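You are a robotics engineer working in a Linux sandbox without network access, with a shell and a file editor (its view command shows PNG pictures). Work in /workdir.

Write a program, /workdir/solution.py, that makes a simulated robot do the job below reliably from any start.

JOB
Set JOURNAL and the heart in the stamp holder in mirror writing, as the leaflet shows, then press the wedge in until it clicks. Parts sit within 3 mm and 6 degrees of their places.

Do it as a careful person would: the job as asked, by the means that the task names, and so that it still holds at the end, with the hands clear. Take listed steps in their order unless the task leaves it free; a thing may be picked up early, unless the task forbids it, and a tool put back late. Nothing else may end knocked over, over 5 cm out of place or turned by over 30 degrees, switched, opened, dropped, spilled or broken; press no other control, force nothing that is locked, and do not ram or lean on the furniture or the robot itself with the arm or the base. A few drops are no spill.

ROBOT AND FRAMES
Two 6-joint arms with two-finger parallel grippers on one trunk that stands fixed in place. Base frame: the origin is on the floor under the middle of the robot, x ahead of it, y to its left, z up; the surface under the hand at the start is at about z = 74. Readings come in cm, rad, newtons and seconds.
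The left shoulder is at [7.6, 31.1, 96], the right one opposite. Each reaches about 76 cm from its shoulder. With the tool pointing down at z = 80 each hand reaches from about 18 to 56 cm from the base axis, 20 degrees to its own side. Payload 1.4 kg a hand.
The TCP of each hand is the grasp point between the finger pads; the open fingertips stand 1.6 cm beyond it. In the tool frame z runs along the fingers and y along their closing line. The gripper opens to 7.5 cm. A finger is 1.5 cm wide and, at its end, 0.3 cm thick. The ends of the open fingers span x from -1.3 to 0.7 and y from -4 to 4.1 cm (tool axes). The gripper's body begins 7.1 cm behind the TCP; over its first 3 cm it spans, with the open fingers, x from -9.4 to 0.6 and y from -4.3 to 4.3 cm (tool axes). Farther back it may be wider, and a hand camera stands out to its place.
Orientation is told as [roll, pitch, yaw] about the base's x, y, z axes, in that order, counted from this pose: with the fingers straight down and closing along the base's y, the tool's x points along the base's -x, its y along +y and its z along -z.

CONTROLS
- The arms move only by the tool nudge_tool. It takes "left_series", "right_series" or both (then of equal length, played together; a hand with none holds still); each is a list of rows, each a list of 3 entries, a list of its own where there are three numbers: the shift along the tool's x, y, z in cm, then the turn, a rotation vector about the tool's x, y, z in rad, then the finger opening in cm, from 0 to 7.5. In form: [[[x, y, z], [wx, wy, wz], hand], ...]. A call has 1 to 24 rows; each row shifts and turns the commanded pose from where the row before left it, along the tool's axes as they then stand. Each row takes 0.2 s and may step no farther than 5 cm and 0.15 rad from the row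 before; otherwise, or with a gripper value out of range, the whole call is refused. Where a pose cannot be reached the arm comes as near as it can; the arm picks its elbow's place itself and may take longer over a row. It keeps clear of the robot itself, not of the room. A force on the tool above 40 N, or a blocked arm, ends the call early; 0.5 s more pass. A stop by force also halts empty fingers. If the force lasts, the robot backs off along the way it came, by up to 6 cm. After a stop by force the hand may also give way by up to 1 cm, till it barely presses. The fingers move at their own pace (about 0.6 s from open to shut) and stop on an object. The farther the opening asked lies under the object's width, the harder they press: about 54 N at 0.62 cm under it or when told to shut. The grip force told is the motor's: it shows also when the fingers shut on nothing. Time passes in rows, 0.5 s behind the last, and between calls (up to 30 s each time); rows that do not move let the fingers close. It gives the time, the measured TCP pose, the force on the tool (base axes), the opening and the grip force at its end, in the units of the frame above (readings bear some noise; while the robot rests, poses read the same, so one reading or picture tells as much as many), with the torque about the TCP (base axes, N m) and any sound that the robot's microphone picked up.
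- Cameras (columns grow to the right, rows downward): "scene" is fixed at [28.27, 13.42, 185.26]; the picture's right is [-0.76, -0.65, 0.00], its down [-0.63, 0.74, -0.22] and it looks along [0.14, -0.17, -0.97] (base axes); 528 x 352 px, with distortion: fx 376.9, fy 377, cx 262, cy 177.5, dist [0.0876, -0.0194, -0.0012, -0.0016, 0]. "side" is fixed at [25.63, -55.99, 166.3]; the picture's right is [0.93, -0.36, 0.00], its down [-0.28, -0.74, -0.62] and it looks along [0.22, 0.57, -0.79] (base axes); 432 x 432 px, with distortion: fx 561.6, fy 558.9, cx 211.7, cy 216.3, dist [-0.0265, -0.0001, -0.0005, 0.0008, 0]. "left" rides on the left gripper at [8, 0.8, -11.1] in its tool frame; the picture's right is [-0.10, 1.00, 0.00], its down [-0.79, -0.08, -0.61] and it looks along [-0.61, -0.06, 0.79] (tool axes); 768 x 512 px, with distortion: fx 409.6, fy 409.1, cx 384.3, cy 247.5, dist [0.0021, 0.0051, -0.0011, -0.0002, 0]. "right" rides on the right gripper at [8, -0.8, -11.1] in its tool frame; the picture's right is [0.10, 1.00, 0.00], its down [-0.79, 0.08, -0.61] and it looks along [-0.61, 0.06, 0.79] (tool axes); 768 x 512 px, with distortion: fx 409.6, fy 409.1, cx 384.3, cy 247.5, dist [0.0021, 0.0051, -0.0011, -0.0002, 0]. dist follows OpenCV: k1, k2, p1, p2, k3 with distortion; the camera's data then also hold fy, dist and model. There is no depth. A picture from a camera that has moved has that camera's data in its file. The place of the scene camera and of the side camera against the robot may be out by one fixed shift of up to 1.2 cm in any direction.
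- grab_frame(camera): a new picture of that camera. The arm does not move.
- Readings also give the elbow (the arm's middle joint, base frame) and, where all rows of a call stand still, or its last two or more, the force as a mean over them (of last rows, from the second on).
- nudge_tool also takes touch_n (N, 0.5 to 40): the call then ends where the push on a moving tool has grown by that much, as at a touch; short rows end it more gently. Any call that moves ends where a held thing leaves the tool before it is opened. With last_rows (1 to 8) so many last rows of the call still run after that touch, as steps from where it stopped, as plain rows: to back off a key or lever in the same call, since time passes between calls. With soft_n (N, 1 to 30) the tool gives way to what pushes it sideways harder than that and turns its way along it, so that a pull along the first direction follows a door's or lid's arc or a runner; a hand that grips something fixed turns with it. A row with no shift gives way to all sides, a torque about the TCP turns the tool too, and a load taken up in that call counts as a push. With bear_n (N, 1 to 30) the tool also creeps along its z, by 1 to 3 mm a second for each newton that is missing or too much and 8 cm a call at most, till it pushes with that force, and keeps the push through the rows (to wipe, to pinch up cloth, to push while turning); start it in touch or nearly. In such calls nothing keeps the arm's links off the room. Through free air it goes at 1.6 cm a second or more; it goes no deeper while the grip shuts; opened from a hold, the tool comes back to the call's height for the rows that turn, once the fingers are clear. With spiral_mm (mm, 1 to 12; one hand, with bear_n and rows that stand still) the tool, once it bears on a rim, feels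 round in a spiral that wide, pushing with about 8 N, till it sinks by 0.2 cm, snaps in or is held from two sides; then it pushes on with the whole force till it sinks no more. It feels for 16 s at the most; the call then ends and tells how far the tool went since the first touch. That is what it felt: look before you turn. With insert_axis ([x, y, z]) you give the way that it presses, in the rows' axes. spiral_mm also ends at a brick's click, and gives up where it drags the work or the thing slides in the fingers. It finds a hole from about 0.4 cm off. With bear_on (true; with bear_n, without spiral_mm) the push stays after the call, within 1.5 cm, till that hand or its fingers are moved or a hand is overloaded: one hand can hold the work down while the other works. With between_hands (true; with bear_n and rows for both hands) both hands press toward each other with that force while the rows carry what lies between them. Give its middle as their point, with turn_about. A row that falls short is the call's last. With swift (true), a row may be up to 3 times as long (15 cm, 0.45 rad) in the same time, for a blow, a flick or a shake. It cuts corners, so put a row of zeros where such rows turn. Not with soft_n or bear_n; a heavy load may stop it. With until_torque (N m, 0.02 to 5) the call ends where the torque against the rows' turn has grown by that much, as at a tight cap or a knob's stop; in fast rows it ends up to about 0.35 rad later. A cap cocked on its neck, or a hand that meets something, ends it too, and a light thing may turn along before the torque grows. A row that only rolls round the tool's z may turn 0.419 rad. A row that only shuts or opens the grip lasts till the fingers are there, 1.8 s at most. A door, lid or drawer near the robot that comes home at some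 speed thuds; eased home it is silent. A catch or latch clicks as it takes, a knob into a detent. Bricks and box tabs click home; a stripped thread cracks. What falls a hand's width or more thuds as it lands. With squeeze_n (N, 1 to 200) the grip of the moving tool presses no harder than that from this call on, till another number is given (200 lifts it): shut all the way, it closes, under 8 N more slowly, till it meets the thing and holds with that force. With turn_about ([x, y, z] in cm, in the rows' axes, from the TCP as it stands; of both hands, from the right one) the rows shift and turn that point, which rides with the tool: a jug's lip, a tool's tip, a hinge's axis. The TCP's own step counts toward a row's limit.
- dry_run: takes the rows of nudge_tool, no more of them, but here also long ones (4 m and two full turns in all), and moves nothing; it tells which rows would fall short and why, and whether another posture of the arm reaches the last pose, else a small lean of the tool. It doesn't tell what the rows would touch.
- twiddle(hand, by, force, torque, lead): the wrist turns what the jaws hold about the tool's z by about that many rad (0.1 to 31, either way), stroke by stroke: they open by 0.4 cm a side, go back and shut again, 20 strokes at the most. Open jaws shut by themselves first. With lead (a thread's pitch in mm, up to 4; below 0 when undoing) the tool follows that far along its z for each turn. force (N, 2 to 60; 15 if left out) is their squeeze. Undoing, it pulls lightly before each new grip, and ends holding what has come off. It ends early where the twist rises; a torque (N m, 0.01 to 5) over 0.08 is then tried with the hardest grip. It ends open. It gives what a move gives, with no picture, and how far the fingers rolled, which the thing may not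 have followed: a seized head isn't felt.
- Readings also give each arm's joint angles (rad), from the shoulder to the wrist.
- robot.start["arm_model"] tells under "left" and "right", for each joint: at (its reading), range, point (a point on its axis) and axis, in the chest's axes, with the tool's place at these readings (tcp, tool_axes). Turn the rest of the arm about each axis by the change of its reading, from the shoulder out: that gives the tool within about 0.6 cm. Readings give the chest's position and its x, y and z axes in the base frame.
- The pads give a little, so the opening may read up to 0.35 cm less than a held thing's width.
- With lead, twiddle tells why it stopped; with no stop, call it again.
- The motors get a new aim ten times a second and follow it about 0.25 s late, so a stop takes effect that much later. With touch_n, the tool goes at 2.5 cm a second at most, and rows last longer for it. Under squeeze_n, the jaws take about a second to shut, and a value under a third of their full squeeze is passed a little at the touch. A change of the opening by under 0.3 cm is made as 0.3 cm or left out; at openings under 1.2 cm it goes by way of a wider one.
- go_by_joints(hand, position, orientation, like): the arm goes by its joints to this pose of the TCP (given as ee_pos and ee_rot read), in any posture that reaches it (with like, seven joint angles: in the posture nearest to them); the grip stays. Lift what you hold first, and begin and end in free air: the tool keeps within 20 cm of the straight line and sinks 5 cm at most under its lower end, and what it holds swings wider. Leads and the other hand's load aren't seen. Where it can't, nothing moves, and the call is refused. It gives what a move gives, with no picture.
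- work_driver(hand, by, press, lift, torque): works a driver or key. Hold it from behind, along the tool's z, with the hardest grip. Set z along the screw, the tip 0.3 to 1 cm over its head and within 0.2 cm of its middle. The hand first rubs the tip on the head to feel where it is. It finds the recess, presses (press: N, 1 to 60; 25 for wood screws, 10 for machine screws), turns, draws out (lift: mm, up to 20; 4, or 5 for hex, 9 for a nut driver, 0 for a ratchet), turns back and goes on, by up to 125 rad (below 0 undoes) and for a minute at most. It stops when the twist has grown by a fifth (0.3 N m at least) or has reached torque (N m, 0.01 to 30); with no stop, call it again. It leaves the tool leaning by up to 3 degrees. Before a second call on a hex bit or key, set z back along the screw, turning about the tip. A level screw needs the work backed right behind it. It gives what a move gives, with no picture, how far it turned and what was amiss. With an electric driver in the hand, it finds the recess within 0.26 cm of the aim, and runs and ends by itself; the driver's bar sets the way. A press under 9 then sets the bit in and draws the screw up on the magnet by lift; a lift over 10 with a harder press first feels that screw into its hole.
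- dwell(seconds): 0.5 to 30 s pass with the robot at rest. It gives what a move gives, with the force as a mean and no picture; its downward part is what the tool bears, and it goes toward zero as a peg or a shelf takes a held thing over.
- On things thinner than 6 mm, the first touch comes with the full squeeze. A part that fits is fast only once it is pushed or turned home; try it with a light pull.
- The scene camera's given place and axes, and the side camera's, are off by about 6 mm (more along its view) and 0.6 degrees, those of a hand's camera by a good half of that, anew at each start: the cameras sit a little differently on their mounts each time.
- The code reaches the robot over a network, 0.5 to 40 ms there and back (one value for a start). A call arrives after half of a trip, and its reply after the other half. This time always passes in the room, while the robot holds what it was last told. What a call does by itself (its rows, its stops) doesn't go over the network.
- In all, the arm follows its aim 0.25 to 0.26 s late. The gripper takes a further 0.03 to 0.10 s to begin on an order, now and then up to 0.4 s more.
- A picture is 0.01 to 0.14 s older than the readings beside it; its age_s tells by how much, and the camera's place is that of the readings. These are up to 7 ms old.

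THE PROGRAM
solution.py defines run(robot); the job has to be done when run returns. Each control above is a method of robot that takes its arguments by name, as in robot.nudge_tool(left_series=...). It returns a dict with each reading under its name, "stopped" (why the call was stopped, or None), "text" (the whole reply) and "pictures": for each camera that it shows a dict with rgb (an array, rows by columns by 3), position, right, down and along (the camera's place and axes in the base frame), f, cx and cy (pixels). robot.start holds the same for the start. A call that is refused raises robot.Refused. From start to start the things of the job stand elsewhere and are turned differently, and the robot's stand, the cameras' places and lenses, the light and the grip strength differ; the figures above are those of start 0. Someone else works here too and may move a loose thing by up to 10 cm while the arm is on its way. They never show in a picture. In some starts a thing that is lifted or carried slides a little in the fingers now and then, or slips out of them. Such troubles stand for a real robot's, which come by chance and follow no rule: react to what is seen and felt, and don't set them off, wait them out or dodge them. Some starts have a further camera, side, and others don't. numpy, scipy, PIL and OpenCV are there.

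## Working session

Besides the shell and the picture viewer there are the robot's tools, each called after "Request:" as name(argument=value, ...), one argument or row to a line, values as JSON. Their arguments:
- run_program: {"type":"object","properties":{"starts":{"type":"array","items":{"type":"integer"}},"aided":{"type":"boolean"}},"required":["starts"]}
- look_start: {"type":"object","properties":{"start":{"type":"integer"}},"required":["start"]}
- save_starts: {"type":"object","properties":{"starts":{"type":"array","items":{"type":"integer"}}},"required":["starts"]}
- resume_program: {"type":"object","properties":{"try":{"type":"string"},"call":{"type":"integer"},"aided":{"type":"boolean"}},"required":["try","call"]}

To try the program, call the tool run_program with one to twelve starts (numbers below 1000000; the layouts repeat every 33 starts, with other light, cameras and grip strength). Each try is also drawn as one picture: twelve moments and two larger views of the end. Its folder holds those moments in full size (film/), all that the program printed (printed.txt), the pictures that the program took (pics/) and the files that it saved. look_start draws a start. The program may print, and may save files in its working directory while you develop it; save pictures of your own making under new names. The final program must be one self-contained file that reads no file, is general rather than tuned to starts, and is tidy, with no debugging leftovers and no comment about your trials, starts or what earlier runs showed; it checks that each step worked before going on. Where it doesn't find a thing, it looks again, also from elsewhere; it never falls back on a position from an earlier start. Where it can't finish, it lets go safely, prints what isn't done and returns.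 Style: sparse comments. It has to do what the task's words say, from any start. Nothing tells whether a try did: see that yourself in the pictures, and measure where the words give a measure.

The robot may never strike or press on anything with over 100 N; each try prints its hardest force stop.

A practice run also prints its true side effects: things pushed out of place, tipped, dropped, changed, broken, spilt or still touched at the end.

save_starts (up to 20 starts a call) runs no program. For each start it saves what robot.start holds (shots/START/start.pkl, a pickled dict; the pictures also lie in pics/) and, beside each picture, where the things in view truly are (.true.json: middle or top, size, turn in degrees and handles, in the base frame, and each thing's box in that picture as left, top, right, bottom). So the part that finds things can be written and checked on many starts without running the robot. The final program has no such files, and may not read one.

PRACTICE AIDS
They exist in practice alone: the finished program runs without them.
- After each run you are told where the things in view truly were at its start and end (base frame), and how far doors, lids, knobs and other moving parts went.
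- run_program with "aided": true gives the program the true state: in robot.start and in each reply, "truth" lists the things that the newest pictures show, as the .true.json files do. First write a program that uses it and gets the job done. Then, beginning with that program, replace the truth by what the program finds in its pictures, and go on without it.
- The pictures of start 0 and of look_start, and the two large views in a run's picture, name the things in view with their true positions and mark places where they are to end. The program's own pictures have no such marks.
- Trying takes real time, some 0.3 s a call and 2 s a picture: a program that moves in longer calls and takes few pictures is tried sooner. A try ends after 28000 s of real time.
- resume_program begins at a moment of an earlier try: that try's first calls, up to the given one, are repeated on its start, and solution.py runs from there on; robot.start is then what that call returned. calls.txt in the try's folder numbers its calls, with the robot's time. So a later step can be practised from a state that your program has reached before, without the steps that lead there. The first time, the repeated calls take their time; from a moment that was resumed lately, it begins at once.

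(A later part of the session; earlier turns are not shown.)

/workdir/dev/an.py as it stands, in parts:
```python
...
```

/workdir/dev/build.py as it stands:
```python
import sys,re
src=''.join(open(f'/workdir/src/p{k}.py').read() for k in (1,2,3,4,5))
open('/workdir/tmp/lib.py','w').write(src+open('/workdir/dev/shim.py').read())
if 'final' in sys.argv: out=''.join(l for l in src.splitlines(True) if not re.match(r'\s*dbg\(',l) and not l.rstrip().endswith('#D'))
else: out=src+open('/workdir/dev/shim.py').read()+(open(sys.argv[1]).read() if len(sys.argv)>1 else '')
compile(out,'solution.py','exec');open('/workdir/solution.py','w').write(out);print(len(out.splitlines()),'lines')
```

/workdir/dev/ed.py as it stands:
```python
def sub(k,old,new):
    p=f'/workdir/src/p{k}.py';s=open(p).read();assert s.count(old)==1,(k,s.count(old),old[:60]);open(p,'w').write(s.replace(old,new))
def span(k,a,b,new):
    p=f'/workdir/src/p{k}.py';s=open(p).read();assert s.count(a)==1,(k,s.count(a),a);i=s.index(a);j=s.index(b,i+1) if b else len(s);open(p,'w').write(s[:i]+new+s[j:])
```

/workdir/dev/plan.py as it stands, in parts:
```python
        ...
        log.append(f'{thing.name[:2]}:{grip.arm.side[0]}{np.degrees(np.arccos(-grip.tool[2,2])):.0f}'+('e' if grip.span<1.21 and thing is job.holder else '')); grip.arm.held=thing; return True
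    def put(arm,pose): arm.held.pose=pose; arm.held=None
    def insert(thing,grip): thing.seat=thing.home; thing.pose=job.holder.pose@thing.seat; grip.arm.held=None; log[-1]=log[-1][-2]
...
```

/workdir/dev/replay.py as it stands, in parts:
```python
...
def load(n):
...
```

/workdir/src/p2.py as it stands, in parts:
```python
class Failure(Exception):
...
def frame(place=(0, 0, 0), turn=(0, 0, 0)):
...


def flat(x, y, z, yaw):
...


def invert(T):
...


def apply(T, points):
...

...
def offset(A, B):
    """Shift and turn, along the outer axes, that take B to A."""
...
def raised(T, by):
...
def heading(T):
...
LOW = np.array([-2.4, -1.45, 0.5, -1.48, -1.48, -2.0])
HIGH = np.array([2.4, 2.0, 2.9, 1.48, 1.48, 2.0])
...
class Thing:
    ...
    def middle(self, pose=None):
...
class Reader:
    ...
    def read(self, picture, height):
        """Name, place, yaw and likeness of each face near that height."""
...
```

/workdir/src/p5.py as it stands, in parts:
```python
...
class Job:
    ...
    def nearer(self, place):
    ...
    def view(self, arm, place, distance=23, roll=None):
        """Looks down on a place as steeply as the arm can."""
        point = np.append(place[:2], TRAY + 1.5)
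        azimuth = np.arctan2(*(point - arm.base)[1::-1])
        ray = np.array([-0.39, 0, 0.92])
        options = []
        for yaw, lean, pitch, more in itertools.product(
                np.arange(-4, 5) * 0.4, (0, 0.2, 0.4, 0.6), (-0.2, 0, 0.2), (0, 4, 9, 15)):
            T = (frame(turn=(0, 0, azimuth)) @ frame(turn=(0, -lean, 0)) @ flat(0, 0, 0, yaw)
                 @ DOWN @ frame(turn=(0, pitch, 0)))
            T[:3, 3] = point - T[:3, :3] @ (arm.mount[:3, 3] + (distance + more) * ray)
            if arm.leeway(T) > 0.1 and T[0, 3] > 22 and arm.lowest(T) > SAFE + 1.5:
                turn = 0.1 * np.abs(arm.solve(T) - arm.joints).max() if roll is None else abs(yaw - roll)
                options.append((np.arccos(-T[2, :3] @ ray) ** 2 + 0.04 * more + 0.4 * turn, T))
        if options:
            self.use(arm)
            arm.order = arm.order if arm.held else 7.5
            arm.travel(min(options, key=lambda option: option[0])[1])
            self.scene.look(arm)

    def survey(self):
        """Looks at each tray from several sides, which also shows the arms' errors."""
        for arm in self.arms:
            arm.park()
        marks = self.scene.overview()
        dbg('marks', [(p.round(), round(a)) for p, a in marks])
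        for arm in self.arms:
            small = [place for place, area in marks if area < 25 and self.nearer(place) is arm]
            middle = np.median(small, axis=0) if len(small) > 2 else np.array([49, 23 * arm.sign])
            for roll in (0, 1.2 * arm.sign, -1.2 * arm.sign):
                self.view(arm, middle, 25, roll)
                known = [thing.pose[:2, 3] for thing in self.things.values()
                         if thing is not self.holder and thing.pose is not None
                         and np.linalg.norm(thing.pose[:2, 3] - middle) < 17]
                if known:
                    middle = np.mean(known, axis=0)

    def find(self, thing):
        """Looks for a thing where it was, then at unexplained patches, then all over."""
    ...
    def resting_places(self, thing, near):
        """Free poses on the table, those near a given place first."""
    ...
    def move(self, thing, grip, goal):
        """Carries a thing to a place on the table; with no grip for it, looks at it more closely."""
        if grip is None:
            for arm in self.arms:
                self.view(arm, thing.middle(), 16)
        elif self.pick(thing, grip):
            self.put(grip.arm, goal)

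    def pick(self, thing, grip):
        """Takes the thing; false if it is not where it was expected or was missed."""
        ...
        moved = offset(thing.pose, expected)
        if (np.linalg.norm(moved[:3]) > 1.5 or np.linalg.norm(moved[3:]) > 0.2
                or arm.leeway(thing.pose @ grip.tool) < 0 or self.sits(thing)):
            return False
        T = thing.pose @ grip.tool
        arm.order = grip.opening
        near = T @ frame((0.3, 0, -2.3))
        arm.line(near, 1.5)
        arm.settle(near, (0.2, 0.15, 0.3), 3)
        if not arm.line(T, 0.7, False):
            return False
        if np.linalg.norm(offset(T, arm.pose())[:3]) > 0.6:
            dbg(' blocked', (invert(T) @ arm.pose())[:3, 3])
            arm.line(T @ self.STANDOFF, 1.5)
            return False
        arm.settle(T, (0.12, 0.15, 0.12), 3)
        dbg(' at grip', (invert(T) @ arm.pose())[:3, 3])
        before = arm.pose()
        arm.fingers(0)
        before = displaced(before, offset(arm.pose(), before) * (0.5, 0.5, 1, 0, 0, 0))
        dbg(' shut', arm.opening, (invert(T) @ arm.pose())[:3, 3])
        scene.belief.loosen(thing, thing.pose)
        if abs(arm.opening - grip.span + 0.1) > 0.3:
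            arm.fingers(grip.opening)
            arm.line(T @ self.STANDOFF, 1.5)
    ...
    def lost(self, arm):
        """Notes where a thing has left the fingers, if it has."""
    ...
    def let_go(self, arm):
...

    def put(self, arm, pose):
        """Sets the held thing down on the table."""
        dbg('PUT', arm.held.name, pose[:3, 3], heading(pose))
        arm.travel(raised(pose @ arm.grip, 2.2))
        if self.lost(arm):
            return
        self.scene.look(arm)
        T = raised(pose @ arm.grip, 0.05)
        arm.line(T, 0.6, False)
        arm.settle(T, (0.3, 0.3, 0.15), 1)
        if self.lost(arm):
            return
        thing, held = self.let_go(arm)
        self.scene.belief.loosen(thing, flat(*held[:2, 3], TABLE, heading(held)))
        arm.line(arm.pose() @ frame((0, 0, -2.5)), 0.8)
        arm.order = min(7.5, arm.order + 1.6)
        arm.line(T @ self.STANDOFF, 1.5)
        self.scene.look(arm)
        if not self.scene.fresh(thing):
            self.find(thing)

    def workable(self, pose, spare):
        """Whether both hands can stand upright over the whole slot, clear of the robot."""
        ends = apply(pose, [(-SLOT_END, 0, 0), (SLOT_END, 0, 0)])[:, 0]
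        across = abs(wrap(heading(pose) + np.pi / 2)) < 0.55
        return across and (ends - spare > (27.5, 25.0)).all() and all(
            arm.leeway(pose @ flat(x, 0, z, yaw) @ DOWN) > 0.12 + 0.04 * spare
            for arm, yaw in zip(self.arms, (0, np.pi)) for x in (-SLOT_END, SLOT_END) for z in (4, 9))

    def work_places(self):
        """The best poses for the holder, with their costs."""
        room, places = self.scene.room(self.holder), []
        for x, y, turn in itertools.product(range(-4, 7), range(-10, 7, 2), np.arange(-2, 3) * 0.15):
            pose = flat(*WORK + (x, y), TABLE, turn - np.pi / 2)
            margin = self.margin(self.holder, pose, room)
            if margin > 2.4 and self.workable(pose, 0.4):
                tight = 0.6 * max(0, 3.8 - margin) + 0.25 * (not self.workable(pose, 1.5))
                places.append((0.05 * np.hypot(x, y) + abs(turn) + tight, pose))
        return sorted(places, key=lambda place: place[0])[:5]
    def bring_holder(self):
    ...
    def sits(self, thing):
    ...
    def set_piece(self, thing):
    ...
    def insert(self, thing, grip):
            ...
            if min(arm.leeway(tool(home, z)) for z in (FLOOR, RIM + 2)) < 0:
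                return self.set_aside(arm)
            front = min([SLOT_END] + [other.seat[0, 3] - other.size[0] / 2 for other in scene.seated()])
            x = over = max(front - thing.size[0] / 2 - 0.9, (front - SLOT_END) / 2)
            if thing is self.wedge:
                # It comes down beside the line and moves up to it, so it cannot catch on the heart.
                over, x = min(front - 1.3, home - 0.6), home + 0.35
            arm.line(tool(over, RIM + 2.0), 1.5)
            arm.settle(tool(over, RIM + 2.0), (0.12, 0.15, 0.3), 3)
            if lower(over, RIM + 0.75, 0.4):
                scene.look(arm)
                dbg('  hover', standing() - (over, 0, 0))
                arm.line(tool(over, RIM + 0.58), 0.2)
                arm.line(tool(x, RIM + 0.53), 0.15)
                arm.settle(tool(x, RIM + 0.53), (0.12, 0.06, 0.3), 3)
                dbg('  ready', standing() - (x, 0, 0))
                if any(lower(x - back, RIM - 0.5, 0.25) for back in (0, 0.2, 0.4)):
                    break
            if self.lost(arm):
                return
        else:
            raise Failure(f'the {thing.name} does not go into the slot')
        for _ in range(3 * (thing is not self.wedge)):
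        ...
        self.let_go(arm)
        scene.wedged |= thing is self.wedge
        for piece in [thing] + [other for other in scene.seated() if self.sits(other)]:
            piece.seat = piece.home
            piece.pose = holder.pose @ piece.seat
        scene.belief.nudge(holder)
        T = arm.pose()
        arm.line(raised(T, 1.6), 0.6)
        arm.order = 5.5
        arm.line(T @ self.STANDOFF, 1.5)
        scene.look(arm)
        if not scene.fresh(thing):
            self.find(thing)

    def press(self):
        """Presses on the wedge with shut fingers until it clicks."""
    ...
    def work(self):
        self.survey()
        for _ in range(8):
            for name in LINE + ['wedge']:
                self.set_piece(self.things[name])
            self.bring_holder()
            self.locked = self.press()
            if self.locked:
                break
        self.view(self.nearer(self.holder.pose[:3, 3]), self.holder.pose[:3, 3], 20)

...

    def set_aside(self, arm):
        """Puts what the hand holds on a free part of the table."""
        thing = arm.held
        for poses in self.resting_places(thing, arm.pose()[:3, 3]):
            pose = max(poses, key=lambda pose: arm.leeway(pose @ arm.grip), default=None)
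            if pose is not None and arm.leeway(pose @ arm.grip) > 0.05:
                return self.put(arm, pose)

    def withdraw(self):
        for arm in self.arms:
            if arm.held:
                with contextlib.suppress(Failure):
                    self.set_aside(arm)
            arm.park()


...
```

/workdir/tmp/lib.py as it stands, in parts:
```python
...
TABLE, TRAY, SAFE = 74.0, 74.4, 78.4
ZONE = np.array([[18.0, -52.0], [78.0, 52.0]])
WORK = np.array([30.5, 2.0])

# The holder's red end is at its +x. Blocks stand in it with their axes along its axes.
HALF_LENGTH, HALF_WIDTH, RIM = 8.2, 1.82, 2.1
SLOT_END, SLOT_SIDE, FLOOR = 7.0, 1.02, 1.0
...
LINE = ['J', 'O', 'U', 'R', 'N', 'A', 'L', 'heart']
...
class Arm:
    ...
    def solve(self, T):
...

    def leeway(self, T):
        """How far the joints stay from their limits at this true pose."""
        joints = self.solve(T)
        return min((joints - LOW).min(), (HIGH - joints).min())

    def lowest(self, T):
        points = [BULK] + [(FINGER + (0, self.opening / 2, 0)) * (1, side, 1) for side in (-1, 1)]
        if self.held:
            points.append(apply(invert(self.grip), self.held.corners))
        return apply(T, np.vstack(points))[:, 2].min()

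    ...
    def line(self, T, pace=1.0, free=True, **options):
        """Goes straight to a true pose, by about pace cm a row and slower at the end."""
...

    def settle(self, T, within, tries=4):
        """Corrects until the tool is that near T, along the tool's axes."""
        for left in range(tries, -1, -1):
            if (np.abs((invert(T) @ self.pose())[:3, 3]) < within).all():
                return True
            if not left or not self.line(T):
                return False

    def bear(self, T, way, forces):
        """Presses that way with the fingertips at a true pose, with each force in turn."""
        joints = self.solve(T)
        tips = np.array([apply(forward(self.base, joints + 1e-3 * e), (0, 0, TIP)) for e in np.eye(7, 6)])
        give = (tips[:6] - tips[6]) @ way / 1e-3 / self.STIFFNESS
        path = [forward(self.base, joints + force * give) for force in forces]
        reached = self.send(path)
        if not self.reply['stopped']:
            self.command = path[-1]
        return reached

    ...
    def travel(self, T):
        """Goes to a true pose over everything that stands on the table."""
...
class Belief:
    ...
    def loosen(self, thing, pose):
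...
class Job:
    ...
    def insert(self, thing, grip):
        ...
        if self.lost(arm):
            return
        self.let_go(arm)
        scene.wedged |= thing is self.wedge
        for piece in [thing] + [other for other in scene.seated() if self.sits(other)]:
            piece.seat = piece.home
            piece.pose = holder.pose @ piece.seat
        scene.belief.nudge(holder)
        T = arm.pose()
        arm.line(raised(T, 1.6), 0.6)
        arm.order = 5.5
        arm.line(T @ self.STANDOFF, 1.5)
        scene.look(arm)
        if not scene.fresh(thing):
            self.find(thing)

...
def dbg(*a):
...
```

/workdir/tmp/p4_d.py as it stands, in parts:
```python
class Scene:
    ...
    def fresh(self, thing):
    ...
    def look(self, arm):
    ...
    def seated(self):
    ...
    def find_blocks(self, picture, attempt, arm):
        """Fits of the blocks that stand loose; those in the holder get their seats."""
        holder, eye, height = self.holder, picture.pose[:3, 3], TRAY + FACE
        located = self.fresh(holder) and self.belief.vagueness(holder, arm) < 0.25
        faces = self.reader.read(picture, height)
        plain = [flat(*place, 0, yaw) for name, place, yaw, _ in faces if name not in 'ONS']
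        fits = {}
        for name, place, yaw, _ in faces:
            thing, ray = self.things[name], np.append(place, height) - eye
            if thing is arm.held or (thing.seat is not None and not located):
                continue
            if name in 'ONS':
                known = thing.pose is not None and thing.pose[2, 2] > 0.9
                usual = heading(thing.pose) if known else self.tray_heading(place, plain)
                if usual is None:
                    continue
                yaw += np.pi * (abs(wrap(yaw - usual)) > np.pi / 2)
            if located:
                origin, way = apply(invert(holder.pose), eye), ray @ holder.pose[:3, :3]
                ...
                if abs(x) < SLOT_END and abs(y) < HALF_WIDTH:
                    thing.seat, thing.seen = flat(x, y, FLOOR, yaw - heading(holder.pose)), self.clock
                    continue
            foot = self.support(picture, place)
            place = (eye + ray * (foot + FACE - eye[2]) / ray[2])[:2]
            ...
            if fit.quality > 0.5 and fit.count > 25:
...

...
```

View /workdir/tmp/a.png

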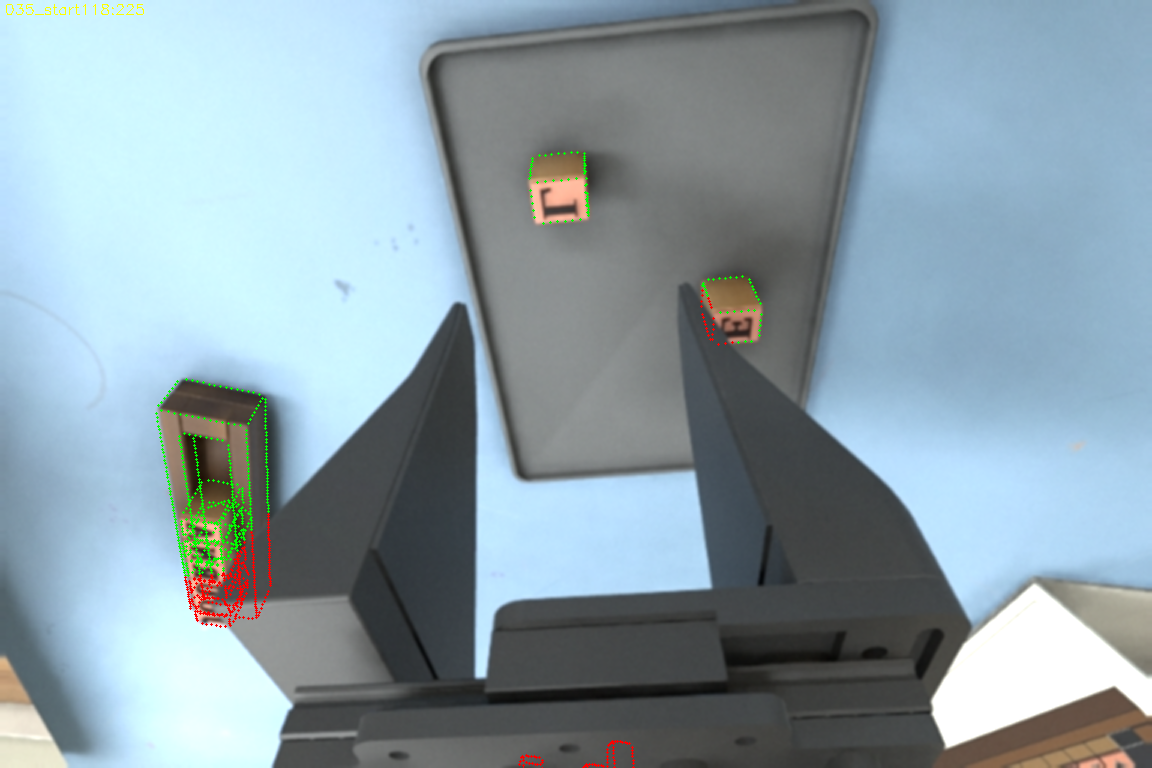

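```bash
cd /workdir; python - <<'E'
import sys; sys.path[:0]=['dev']
from ed import *
sub(4,'''        for name, place, yaw, _ in faces:
            thing, ray''','''        for name, place, yaw, likeness in faces:
            thing, ray''')
sub(4,'''                    thing.seat, thing.seen = flat(x, y, FLOOR, yaw - heading(holder.pose)), self.clock
                    continue
''','''                    if all(other is thing or abs(x - other.seat[0, 3]) > 0.7 for other in self.seated()):
                        thing.seat, thing.seen = flat(x, y, FLOOR, yaw - heading(holder.pose)), self.clock
                    continue
            if thing.seat is not None and likeness < 0.86:
                continue
''')
sub(5,'''            for arm in self.arms:
                self.view(arm, thing.middle(), 16)
''','''            for arm in self.arms:
                self.view(arm, thing.middle(), 16)
            self.find(thing)
''')
span(5,"        for _ in range(8):\n            for name in LINE","        self.view(self.nearer(self.holder",'''        for _ in range(24):
            waiting = [self.things[name] for name in LINE + ['wedge'] if not self.sits(self.things[name])]
            if waiting:
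                self.set_piece(waiting[0])
            elif self.presses < 7:
                self.bring_holder()
                self.locked = self.press()
            if self.locked:
                break
''')
E
sed -n '/    def work(self)/,/def undone/p' src/p5.py; for s in 110:231 115:169 120:203 120:245 121:223; do grep -B1 -A3 "^${s#*:}.*SURP" runs/035_start${s%:*}/dbg.txt | cut -c1-150; echo; done; awk '$1>=60 && $1<=76' runs/035_start119/dbg.txt | grep -v like | cut -c1-150;  awk '$1>=255 && $1<=262' runs/035_start116/dbg.txt | grep -v like | cut -c1-150; awk '$1>=299 && $1<=308' runs/035_start121/dbg.txt | grep -v like | cut -c1-150
```

```text
    def work(self):
        self.survey()
        for _ in range(24):
            waiting = [self.things[name] for name in LINE + ['wedge'] if not self.sits(self.things[name])]
            if waiting:
                self.set_piece(waiting[0])
            elif self.presses < 7:
                self.bring_holder()
                self.locked = self.press()
            if self.locked:
                break
        self.view(self.nearer(self.holder.pose[:3, 3]), self.holder.pose[:3, 3], 20)

    def undone(self):
231    holder 0.77 250 ends 24 29 True 77.93 78.89
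231    SURPRISE [('holder', 37)]
231  look left ho0.8 J@6.45,-0.03 O@5.00,-0.05 U@3.34,-0.01 R@1.68,-0.03 N@0.02,-0.06 A@-1.71,-0.02 w [-0. -0.  0.]
231 PICK L left [49.67 24.41 74.39] -1.05 tilt 0.00 span 1.80 at [-0.47  0.    3.09]
233    holder 0.20 45 ends 0 0 True 26.29 26.33

169    holder 0.68 210 ends 11 11 True 73.12 74.02
169    SURPRISE [('holder', 32)]
169  look left ho0.7  w [ 0. -0.  0.]
169 find N [30.64 -3.42]
172    holder 0.80 275 ends 34 34 True 67.29 67.47

203    holder 0.67 199 ends 11 11 True 74.44 75.92
203    SURPRISE [('holder', 52)]
203  look left ho0.7  w [ 0. -0.  0.]
203 find N [30.97 -1.77]
206    holder 0.75 275 ends 34 34 True 63.06 67.53

245    holder 0.66 226 ends 11 17 True 76.82 78.21
245    SURPRISE [('holder', 46)]
245  look left ho0.7 J@6.16,0.07 O@4.56,0.03 U@2.76,0.05 R@1.02,0.01 N@-0.71,0.04 A@-2.64,-0.01 w [ 0. -0.  0.]
245 PICK A right [30.96  0.31 75.06] -1.57 tilt 0.00 span 1.80 at [-0.02  0.    3.09]
248    holder 0.71 174 ends 22 23 True 56.29 60.32

223    holder 0.67 224 ends 11 17 True 69.90 73.64
223    SURPRISE [('holder', 54)]
223  look left ho0.7 J@6.21,0.07 O@4.61,0.05 U@2.81,0.04 R@1.07,0.09 N@-0.66,0.01 A@-2.74,-0.01 w [ 0. -0.  0.]
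223 PICK A right [30.59  0.71 75.02] -1.57 tilt 0.00 span 1.80 at [-0.02  0.    3.09]
226    holder 0.77 168 ends 22 23 True 67.25 71.63

 60  at grip [ 0.09  0.43 -0.84]
 61  shut 1.67 [ 0.08  0.4  -0.75]
 62   hand J 0.33 27 [-0.07  0.01 -0.05 -0.    0.    0.  ]
 62  look left O1.0 N1.0 E0.8  w [0.03 0.05 0.01]
 64   hand J 0.52 25 [-0.02 -0.01 -0.12 -0.   -0.01  0.  ]
 64    holder 0.80 210 ends 40 43 True 67.44 60.30
 64  look left ho0.8  w [-0. -0. -0.]
 64 INSERT J [-3.12 -0.17  4.77] 0.07
 66   lower 2.85 [-0.09 -0.08  0.03] [1.0, 0.6, 0.0]
 67   hand J 0.56 25 [-0.02 -0.01 -0.   -0.   -0.01  0.  ]
 67    holder 0.86 140 ends 0 0 True 61.85 62.26
 67  look left ho0.9  w [0.   0.04 0.  ]
 67   hover [-0.03  0.14  2.89]
 70   ready [-0.03 -0.02  2.51]
 71   lower 1.60 [-0.09 -0.07  0.64] [-4.4, 6.3, 3.9]
 72   lower 1.60 [ 0.15 -0.02  0.66] [0.1, -2.3, 3.9]
 73   lower 1.60 [ 0.07 -0.03  0.08] [1.8, -4.4, 0.8]
 74   slid [ 0.3  -0.03  1.71] [-1.1, 1.8, -0.1]
 75   lower 1.00 [0.08 0.01 0.45] [2.6, -6.5, 3.3]
258   ready [ 0.07 -0.    2.63]
259   lower 1.60 [0.01 0.05 0.49] [-1.5, -0.5, 2.2]
260   lower 1.60 [ 0.06 -0.02  0.24] [-3.6, -5.9, 0.8]
260   slid [ 0.21 -0.02  1.84] [-3.6, -5.9, 0.8]
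262   lower 1.12 [0.01 0.03 0.12] [1.1, -0.4, 1.2]
300    holder 0.59 81 ends 11 11 True 58.59 59.07
300    wedge top 1.00
300  look right ho0.6 wedge@-6.18,0.00 w [ 0.   -0.    0.01]
303    holder 0.76 191 ends 13 26 True 68.31 66.37
303  look left   w [0. 0. 0.]
303 find holder [30.11 -0.55]
306    holder 0.76 226 ends 22 22 True 66.51 67.20
306    wedge top 1.00
306  look right ho0.8 J@6.41,0.00 O@4.88,-0.06 U@3.21,0.03 R@1.62,0.04 N@-0.05,-0.01 A@-1.71,0.00 L@-3.23,0.02 heart@-4.69,-0.04 wedge@-6.18,0.00 w [-
```

```bash
cd /workdir; awk '$1>=46 && $1<=62' runs/035_start119/dbg.txt | grep -v like | cut -c1-150; python - <<'E'
import pickle,numpy as np
L=pickle.load(open('runs/035_start119/log.pkl','rb'))
for i in range(52,62):
    n,a,r=L[i]
    if n=='nudge_tool': print(i,len(a['left_series']),np.round(np.sum([x[0] for x in a['left_series']],0),2),r['left_ee_pos'],r['left_wrist_force'],r['left_opening'],r['left_joint angles'],r['stopped'])
    else: print(i,n)
E
grep -h "at grip" runs/03[345]_*/dbg.txt | awk -F'[][]' '{split($2,a," "); if (a[1]^2+a[2]^2+a[3]^2>0.08) print}'
```

```text
 49    holder 0.71 295 ends 29 29 True 63.81 65.81
 49  look right ho0.7  w [0. 0. 0.]
 49 PICK J left [57.31 18.97 74.4 ] -2.02 tilt 0.00 span 1.80 at [-0.6   0.    3.09]
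 52  look left O0.9 J0.8  w [-0.01 -0.05  0.02]
 60  at grip [ 0.09  0.43 -0.84]
 61  shut 1.67 [ 0.08  0.4  -0.75]
 62   hand J 0.33 27 [-0.07  0.01 -0.05 -0.    0.    0.  ]
 62  look left O1.0 N1.0 E0.8  w [0.03 0.05 0.01]
52 grab_frame
53 5 [1.57 0.37 4.73] [59.23, 18.99, 80.38] [-6.8, 1.2, -0.8] 3.4 [0.278, 1.194, 0.0, 0.672, 1.206, 1.555, -1.744] None
54 1 [-0.31  0.13 -0.48] [59.3, 18.94, 80.6] [6.9, -2.1, -0.1] 3.4 [0.279, 1.192, 0.0, 0.665, 1.21, 1.555, -1.745] None
55 1 [-0.09 -0.46  0.86] [58.81, 18.91, 79.6] [11.4, -2.6, -1.1] 3.4 [0.283, 1.204, 0.0, 0.681, 1.204, 1.557, -1.742] None
56 1 [-0.04  0.45 -1.17] [58.97, 18.79, 80.27] [6.9, -2.4, -0.1] 3.4 [0.283, 1.185, 0.0, 0.693, 1.199, 1.552, -1.747] None
57 5 [-0.32 -0.41  3.13] [59.02, 18.51, 78.16] [0.5, -0.6, 1.0] 3.4 [0.29, 1.208, 0.0, 0.731, 1.134, 1.557, -1.742] None
58 1 [-0.01 -0.01  0.03] [58.96, 18.54, 78.06] [-2.2, 0.9, 0.6] 3.4 [0.288, 1.21, 0.0, 0.733, 1.133, 1.555, -1.737] None
59 1 [ 0.04  0.09 -0.23] [58.62, 18.65, 77.47] [8.7, -3.0, -0.7] 3.4 [0.288, 1.206, 0.0, 0.761, 1.119, 1.555, -1.74] None
60 1 [ 0.02  0.27 -0.37] [59.3, 18.4, 78.75] [10.0, -2.8, -0.3] 3.4 [0.288, 1.204, 0.0, 0.717, 1.138, 1.553, -1.737] None
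61 1 [0. 0. 0.] [59.29, 18.45, 78.66] [1.6, 0.3, 1.0] 1.67 [0.288, 1.206, 0.0, 0.717, 1.14, 1.553, -1.738] None
 23  at grip [-0.2  -0.04 -0.22]
214  at grip [-0.04 -0.08  0.28]
307  at grip [-0.03  0.12 -0.26]
 87  at grip [-0.24 -0.04 -0.27]
 60  at grip [ 0.09  0.43 -0.84]
113  at grip [0.25 0.39 0.31]
202  at grip [-0.34  0.12 -0.4 ]
```

```bash
cd /workdir; awk '$1>=16 && $1<=36' runs/034_start90/dbg.txt | grep -v -e like -e '^left\|^right\|^chest' | cut -c1-130; python - <<'E'
import pickle,numpy as np,re
L=pickle.load(open('runs/034_start90/log.pkl','rb'))
for i in range(20,36):
    n,a,r=L[i]
    if n=='nudge_tool':
        s='left' if 'left_series' in a else 'right'
        print(i,len(a[s+'_series']),r[s+'_ee_pos'],r[s+'_ee_rot'],r[s+'_joint angles'],re.findall('.*reach.*',r['text']))
E
```

```text
 16    holder 0.89 19 ends 14 14 True 23.21 18.37
 16    wedge 2.79 [ 53.42 -31.87  74.26]
 16  look right he0.9 U1.0 R0.7 T0.6 S0.8 we0.9  w [0.02 0.01 0.01]
 16 PICK holder right [68.18 -3.52 73.99] -1.69 tilt 0.74 span 1.20 at [ 7.6  -0.7   3.03]
 18    holder 0.81 329 ends 30 36 True 67.81 77.58
 18  look right ho0.8 R0.8  w [-0.01  0.01 -0.01]
 21  at grip [-0.02 -0.04  0.01]
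 22  shut 1.10 [-0.04  0.02 -0.05]
 23   hand holder 0.73 224 [-0.17 -0.01  0.06 -0.    0.01 -0.  ]
 23  look right   w [0. 0. 0.]
 23 PUT holder [30.5  2.  74. ] -1.57
 24 STOP None time_s: 49.0
 25 STOP None time_s: 49.7
 26 STOP None time_s: 50.4
 27   hand holder 0.73 225 [-0.03  0.01  0.05 -0.   -0.01 -0.  ]
 27    wedge 1.99 [ 53.21 -31.18  74.  ]
 27  look right we0.8  w [-0.   -0.01 -0.01]
 28 STOP None time_s: 51.3
 29 STOP None time_s: 52.0
 31 STOP None time_s: 53.6
 32 STOP None time_s: 54.8
 33    holder 0.65 324 ends 25 42 True 54.28 75.47
 33    wedge 2.00 [ 53.03 -31.81  74.35]
 33  look right ho0.7 we0.8  w [ 0. -0. -0.]
 33 PICK holder left [33.45  3.06 74.  ] -1.62 tilt 0.00 span 3.64 at [-0.1   0.    2.45]
 36    holder 0.65 267 ends 18 23 True 71.96 76.66
 36  look left ho0.7  w [ 0.   -0.   -0.01]
20 5 [66.86, -11.74, 76.82] [-0.028, -0.735, -0.08] [0.349, 1.276, 0.0, 0.77, 0.419, 1.88, 0.33] []
21 1 [66.9, -11.58, 76.9] [-0.028, -0.742, -0.079] [0.353, 1.274, 0.0, 0.77, 0.412, 1.885, 0.33] []
22 1 [66.93, -11.63, 76.98] [-0.026, -0.742, -0.08] [0.351, 1.274, 0.0, 0.77, 0.414, 1.881, 0.33] []
24 24 [32.03, -4.77, 81.67] [-0.042, -0.745, 0.042] [0.958, 0.305, 0.0, 2.285, 0.075, 2.168, 0.784] ["right hand out of reach, approached as far as the arm can: row 21 (row 21: the arm would meet the robot's body; short by 0.4 cm and 0.0 rad)"]
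25 7 [32.03, -4.78, 81.66] [-0.042, -0.743, 0.042] [0.958, 0.305, 0.0, 2.285, 0.075, 2.168, 0.782] ["right hand out of reach, approached as far as the arm can: row 1 (row 1: the arm would meet the robot's body; short by 0.7 cm and 0.017 rad)"]
26 7 [32.02, -4.79, 81.66] [-0.042, -0.743, 0.042] [0.958, 0.305, 0.0, 2.285, 0.075, 2.168, 0.782] ["right hand out of reach, approached as far as the arm can: row 1 (row 1: the arm would meet the robot's body; short by 0.7 cm and 0.035 rad)"]
28 11 [32.02, -4.79, 81.65] [-0.042, -0.743, 0.042] [0.958, 0.305, 0.0, 2.285, 0.075, 2.168, 0.782] ["right hand out of reach, approached as far as the arm can: row 1 (row 1: the arm would meet the robot's body; short by 1.0 cm and 0.0 rad)"]
29 7 [32.02, -4.79, 81.65] [-0.042, -0.743, 0.042] [0.958, 0.305, 0.0, 2.285, 0.075, 2.168, 0.782] ["right hand out of reach, approached as far as the arm can: row 1 (row 1: the arm would meet the robot's body; short by 1.3 cm and 0.0 rad)"]
30 1 [32.13, -4.69, 81.74] [-0.033, -0.749, 0.033] [0.956, 0.305, 0.0, 2.286, 0.068, 2.168, 0.785] []
31 5 [32.13, -4.69, 81.74] [-0.033, -0.749, 0.033] [0.956, 0.305, 0.0, 2.286, 0.068, 2.168, 0.785] ["right hand out of reach, approached as far as the arm can: row 1 (row 1: the arm would meet the robot's body; short by 0.9 cm and 0.0 rad)"]
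32 6 [32.16, -4.64, 81.86] [-0.031, -0.752, 0.033] [0.958, 0.302, 0.0, 2.286, 0.066, 2.171, 0.784] ["right hand out of reach, approached as far as the arm can: row 1 (row 1: the arm would meet the robot's body; short by 1.6 cm and 0.0 rad)"]
34 19 [23.68, -47.99, 91.65] [0.015, -0.009, 0.018] [-0.691, 0.082, 0.0, 1.993, 1.07, 1.553, -0.709] []
35 18 [32.9, 3.07, 84.01] [0.017, 0.016, -1.599] [0.873, 0.639, 0.0, 1.545, 0.958, 1.593, -0.724] []
```

```bash
cd /workdir; cat > tmp/body.py <<'E'
import sys; sys.path[:0]=['/workdir/dev','/workdir/tmp']
import pickle,glob,re,numpy as np,lib,collections
from scipy.spatial.transform import Rotation as Ro
ok=[];why=collections.Counter()
for d in sorted(glob.glob('/workdir/runs/0[23]*/log.pkl')):
    L=pickle.load(open(d,'rb')); seen=set()
    for i,(n,a,r) in enumerate(L):
        if n!='nudge_tool' or not isinstance(r,dict): continue
        s='left' if 'left_series' in a else 'right'
        T=np.eye(4); T[:3,:3]=Ro.from_euler('xyz',r[s+'_ee_rot']).as_matrix(); T=T@lib.DOWN; T[:3,3]=r[s+'_ee_pos']
        B=lib.apply(T,lib.BULK); k=B[:,0].argmin(); m=re.findall(r'\(row \d+: (.*?);',r['text'])
        if 'out of reach' in r['text']:
            w=m[0] if m else re.findall('.*reach.*',r['text'])[0][-80:]; why[re.sub(r'[\d.]+','#',w)]+=1
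            key=(w,tuple(np.round(T[:3,3]/2)))
            if key not in seen: seen.add(key); print(d[14:-8],i,s,w[-30:],T[:3,3],np.round(r[s+'_ee_rot'],2),'bulk',k%7,B[k].round(1))
        else: ok.append(B[k])
ok=np.array(ok); print(why)
for y in range(-50,50,5):
    m=(ok[:,1]>=y)&(ok[:,1]<y+5)
    if m.any(): print(y,ok[m][ok[m][:,0].argmin()].round(1),end='; ')
E
python tmp/body.py 2>&1 | tail -50
```

```text
022_start20 324 left rm would meet the robot's body [27.76  1.76 78.59] [-0.04 -0.03 -0.03] bulk 5 [16.2 -0.4 89.9]
022_start24 24 right rm would meet the robot's body [32.22 -4.75 81.55] [-0.02 -0.77  0.01] bulk 5 [16.2 -1.8 82.1]
023_start39 24 right rm would meet the robot's body [29.36  1.08 81.07] [ 0.06 -0.61  0.51] bulk 5 [14.4 -4.7 84.3]
023_start54 25 right rm would meet the robot's body [29.09 -0.63 80.6 ] [-0.04 -0.52  0.54] bulk 5 [14.1 -5.5 85. ]
023_start59 267 left rm would meet the robot's body [26.7   1.09 79.1 ] [-0.06 -0.02  0.07] bulk 5 [15.2  4.  90.3]
023_start59 278 left rm would meet the robot's body [26.04  3.   79.08] [-0.05 -0.02  0.06] bulk 5 [14.5  5.8 90.3]
023_start59 290 left rm would meet the robot's body [25.7   4.94 78.97] [-0.05 -0.02  0.09] bulk 5 [14.1  7.5 90.2]
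023_start59 300 left rm would meet the robot's body [25.37  6.18 78.92] [-0.05 -0.02  0.11] bulk 5 [13.8  8.5 90.2]
023_start60 23 right rm would meet the robot's body [30.09 -0.68 80.22] [-0.05 -0.7   0.56] bulk 5 [14.8 -6.1 81.7]
023_start61 27 right rm would meet the robot's body [32.   -5.99 81.81] [-0.04 -0.68  0.03] bulk 5 [16.  -3.1 83.7]
023_start64 318 left rm would meet the robot's body [28.27  3.71 78.35] [-0.03 -0.02 -0.08] bulk 5 [16.8  1.9 89.9]
024_start0 255 left rm would meet the robot's body [17.02  3.67 79.8 ] [-0.    0.01  0.  ] bulk 5 [ 6.   6.7 91.5]
026_start64 21 left rm would meet the robot's body [28.28  4.02 78.18] [-0.02 -0.01 -0.08] bulk 5 [16.9  2.1 89.7]
028_start66 27 left rm would meet the robot's body [32.08  7.75 81.65] [-0.03 -0.72 -0.01] bulk 5 [16.   5.2 83.1]
028_start73 33 left rm would meet the robot's body [30.08  2.57 78.09] [-0.06 -0.6  -0.44] bulk 5 [14.8  7.2 81.5]
033_start90 23 right rm would meet the robot's body [32.09 -4.64 81.63] [-0.02 -0.74  0.03] bulk 5 [16.  -1.8 82.7]
033_start93 32 right rm would meet the robot's body [27.98 -0.75 78.33] [-0.02 -0.71  0.78] bulk 5 [14.4 -9.7 79.8]
034_start106 41 left rm would meet the robot's body [30.27  2.22 77.13] [-0.08 -0.62 -0.42] bulk 5 [14.9  6.7 80.2]
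034_start90 24 right rm would meet the robot's body [32.03 -4.77 81.67] [-0.04 -0.74  0.04] bulk 5 [16.  -2.  82.6]
034_start94 25 right rm would meet the robot's body [32.32  9.31 80.79] [-0.05 -0.91  0.02] bulk 5 [16.3  6.6 79.3]
Counter({"the arm would meet the robot's body": 74})
-50 [ 11.6 -48.1 103.7]; -45 [ 12.  -44.9 104.2]; -40 [ 13.  -39.   91.2]; -35 [ 31.9 -34.9  87.3]; -30 [ 23.1 -28.7 103.8]; -25 [ 27.9 -21.6  99.8]; -20 [ 21.2 -17.   92. ]; -15 [ 18.7 -11.9  93.8]; -10 [11.9 -6.9 87.4]; -5 [14.4 -4.5 84.3]; 0 [14.4  0.6 93.4]; 5 [13.4  9.2 90.6]; 10 [18.9 10.6 96.7]; 15 [17.9 16.5 91.2]; 20 [29.3 20.2 92.5]; 25 [27.1 29.9 95.5]; 30 [ 20.5  32.  103.4]; 35 [29.7 35.3 90.8]; 40 [ 11.9  44.8 103.3]; 45 [ 11.7  45.1 103.8]; 
```

```bash
cd /workdir; python - <<'E'
import sys; sys.path[:0]=['dev']
from ed import *
span(3,"    def leeway(self, T):","    def lowest(",'''    def leeway(self, T):
        """How far the joints stay from their limits, and the camera from the trunk, at a true pose."""
        joints = self.solve(T)
        x, y, _ = apply(T, (11.1, 0, -11.6))
        trunk = np.hypot(x, max(0, abs(y) - 10)) - TRUNK
        return min((joints - LOW).min(), (HIGH - joints).min(), trunk / 10)

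''')
sub(1,"WORK = np.array([30.5, 2.0])\n","WORK = np.array([30.5, 2.0])\nTRUNK = 17.2\n")
span(3,"    def settle(","    def bear(",'''    def settle(self, T, within, tries=5):
        """Corrects until the tool is that near T, along the tool's axes; each try asks a little less."""
        for k in range(tries + 1):
            if (np.abs((invert(T) @ self.pose())[:3, 3]) < np.multiply(within, 1 + 0.3 * k)).all():
                return True
            if k == tries or not self.line(T):
                return False

''')
span(5,"        arm.settle(near, (0.2, 0.15, 0.3), 3)","        dbg(' at grip'",'''        arm.settle(near, (0.2, 0.15, 0.3))
        if not (arm.line(T, 0.7, False) and np.linalg.norm(offset(T, arm.pose())[:3]) < 0.6
                and arm.settle(T, (0.11, 0.15, 0.12), 7)):
            dbg(' blocked', (invert(T) @ arm.pose())[:3, 3])
            arm.line(T @ self.STANDOFF, 1.5)
            return False
''')
span(5,"    def put(self, arm, pose):","    def workable(",'''    def put(self, arm, pose):
        """Sets the held thing down on the table; false if it does not get there and is still held."""
        dbg('PUT', arm.held.name, pose[:3, 3], heading(pose))
        arm.travel(raised(pose @ arm.grip, 2.2))
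        if self.lost(arm):
            return True
        self.scene.look(arm)
        T = raised(pose @ arm.grip, 0.05)
        arm.line(T, 0.6, False)
        arm.settle(T, (0.3, 0.3, 0.15), 1)
        if self.lost(arm):
            return True
        dbg('  down', offset(arm.pose(), T)[:3])
        if offset(arm.pose(), T)[2] > 0.55:
            return False
        thing, held = self.let_go(arm)
        self.scene.belief.loosen(thing, flat(*held[:2, 3], TABLE, heading(held)))
        arm.line(arm.pose() @ frame((0, 0, -2.5)), 0.8)
        arm.order = min(7.5, arm.order + 1.6)
        arm.line(T @ self.STANDOFF, 1.5)
        self.scene.look(arm)
        if not self.scene.fresh(thing):
            self.find(thing)
        return True

    def set_aside(self, arm):
        """Puts what the hand holds on a free part of the table."""
        thing, tried = arm.held, []
        for poses in self.resting_places(thing, arm.pose()[:3, 3]):
            pose = max(poses, key=lambda pose: arm.leeway(pose @ arm.grip), default=None)
            if (pose is not None and arm.leeway(pose @ arm.grip) > 0.2
                    and all(np.linalg.norm(pose[:2, 3] - place) > 4 for place in tried)):
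                if self.put(arm, pose):
                    return
                tried.append(pose[:2, 3])
        raise Failure(f'cannot put the {thing.name} down')

''')
s=open('src/p5.py').read(); i=s.rindex("    def set_aside(self, arm):"); j=s.index("    def withdraw(")
open('src/p5.py','w').write(s[:i]+s[j:])
sub(5,'''        elif self.pick(thing, grip):
            self.put(grip.arm, goal)
''','''        elif self.pick(thing, grip) and not self.put(grip.arm, goal):
            self.set_aside(grip.arm)
''')
sub(5,"(0.12, 0.15, 0.3), 3)","(0.12, 0.15, 0.3))")
sub(5,"(0.12, 0.06, 0.3), 3)","(0.12, 0.05, 0.3))")
sub(5,'''        arm.order = 5.5
        arm.line(T @ self.STANDOFF, 1.5)
        scene.look(arm)
''','''        self.view(arm, holder.pose[:3, 3], 21)
''')
sub(5,"T[0, 3] > 22 and ","T[0, 3] > 22 and ")
E
sed -i 's/def put(arm,pose): arm.held.pose=pose; arm.held=None/def put(arm,pose): arm.held.pose=pose; arm.held=None; return True/' dev/plan.py
python dev/build.py; timeout 500 python dev/plan.py 2>&1 | cut -c1-50 | paste - - | tail -35
```

```text
1747 lines
0 ho:l42e ho:l0 J:l20 l O:l11 r r r l l l r r 3s	1 ho:l0 l l r r l l l r r 0s
2 ho:r20 l l r r N:l0 l A:l0 l L:l0 l r r 1s	3 ho:r20 ho:l0 l l r R:r20 r l l l r r 3s
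4 ho:r34 l l r r l A:l0 l L:l0 l r r 1s	5 ho:l11 J:l11 l l r R:r11 r l A:l20 l l r r 1s
6 ho:r34 ho:r0 l l r R:r29 r l l l r we:r20 r 3s	7 ho:l34 ho:r0 J:l0 l l r r l A:l11 l l r r 4s
8 ho:r20 l l r r l l l r r 0s	9 ho:r20 l l r r l l l r r 0s
10 ho:r0 l l r r l l l r r 0s	11 ho:r20 J:l20 l O:l11 r r R:r20 r l l l r r 1s
12 ho:l11 J:l0 l O:l0 l r R:r20 r N:l0 l A:l0 l L:	13 ho:r44 J:l20 l O:l11 l r r l A:l0 l l r r 1s
14 ho:l0 J:l44 l O:l29 r r r N:l20 r A:l29 l L:l11	15 ho:r0 J:l34 l O:l20 r r r N:l20 r A:l29 l L:l11
16 ho:r0 l l r r l l l r r 0s	17 ho:l0 l l r r l l l r r 0s
18 ho:l20 l l r r N:l0 r A:l0 r L:l0 r he:r0 r we:	19 ho:r20 J:l11 r l U:r0 r R:r29 r l l l r r 1s
20 ho:r34 J:l20 l l r R:r0 r l A:l29 l L:l11 l r r	21 ho:r29 ho:l0 J:l20 l l r R:r11 r l A:l20 l l r 
22 ho:l20 ho:l0 l l r R:r11 r l l l r r 3s	23 ho:l0 l l r r l l l r r 0s
24 ho:r42e ho:l0 J:l20 r l U:r11 r R:r29 r l A:l20	25 ho:r34e ho:r0 J:l11 r l r r l l l r r 2s
26 ho:r29 ho:l0 l l r r l l l r r 3s	27 ho:r39 ho:l0 l l r r l l l r r 3s
28 ho:r42e ho:l0 l l r r l l l r r 2s	29 ho:r20 l l r r l l l r r 0s
30 ho:r29e ho:r0 l l r r l l l r r 2s	31 ho:l39 J:l0 r l r R:r11 r l l l r r 1s
32 ho:r20 l l U:r11 r R:r20 r N:l0 l A:l0 l L:l0 l	
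```

```bash
cd /workdir; python - <<'E'
import sys; sys.path[:0]=['dev']
from ed import *
sub(5,"arm.line(raised(T, 1.6), 0.6)\n        self.view","arm.line(raised(T, 3), 0.6)\n        self.view")
sub(5,"""        T = arm.pose()
        arm.line(raised(T, 3), 0.6)
""","""        arm.line(raised(arm.pose(), 3), 0.6)
""")
E
python dev/build.py; timeout 500 python dev/plan.py 2>&1 | grep -c -e FAIL -e VIEW; sed -i "s/        prev=l/        if w[1]=='down' and abs(float(v.group(1).split()[2]))>.3: ev.append(f'{w[0]}:down{v.group(1).split()[2]}')\n        prev=l/" dev/an.py
```

```text
1746 lines
0
```

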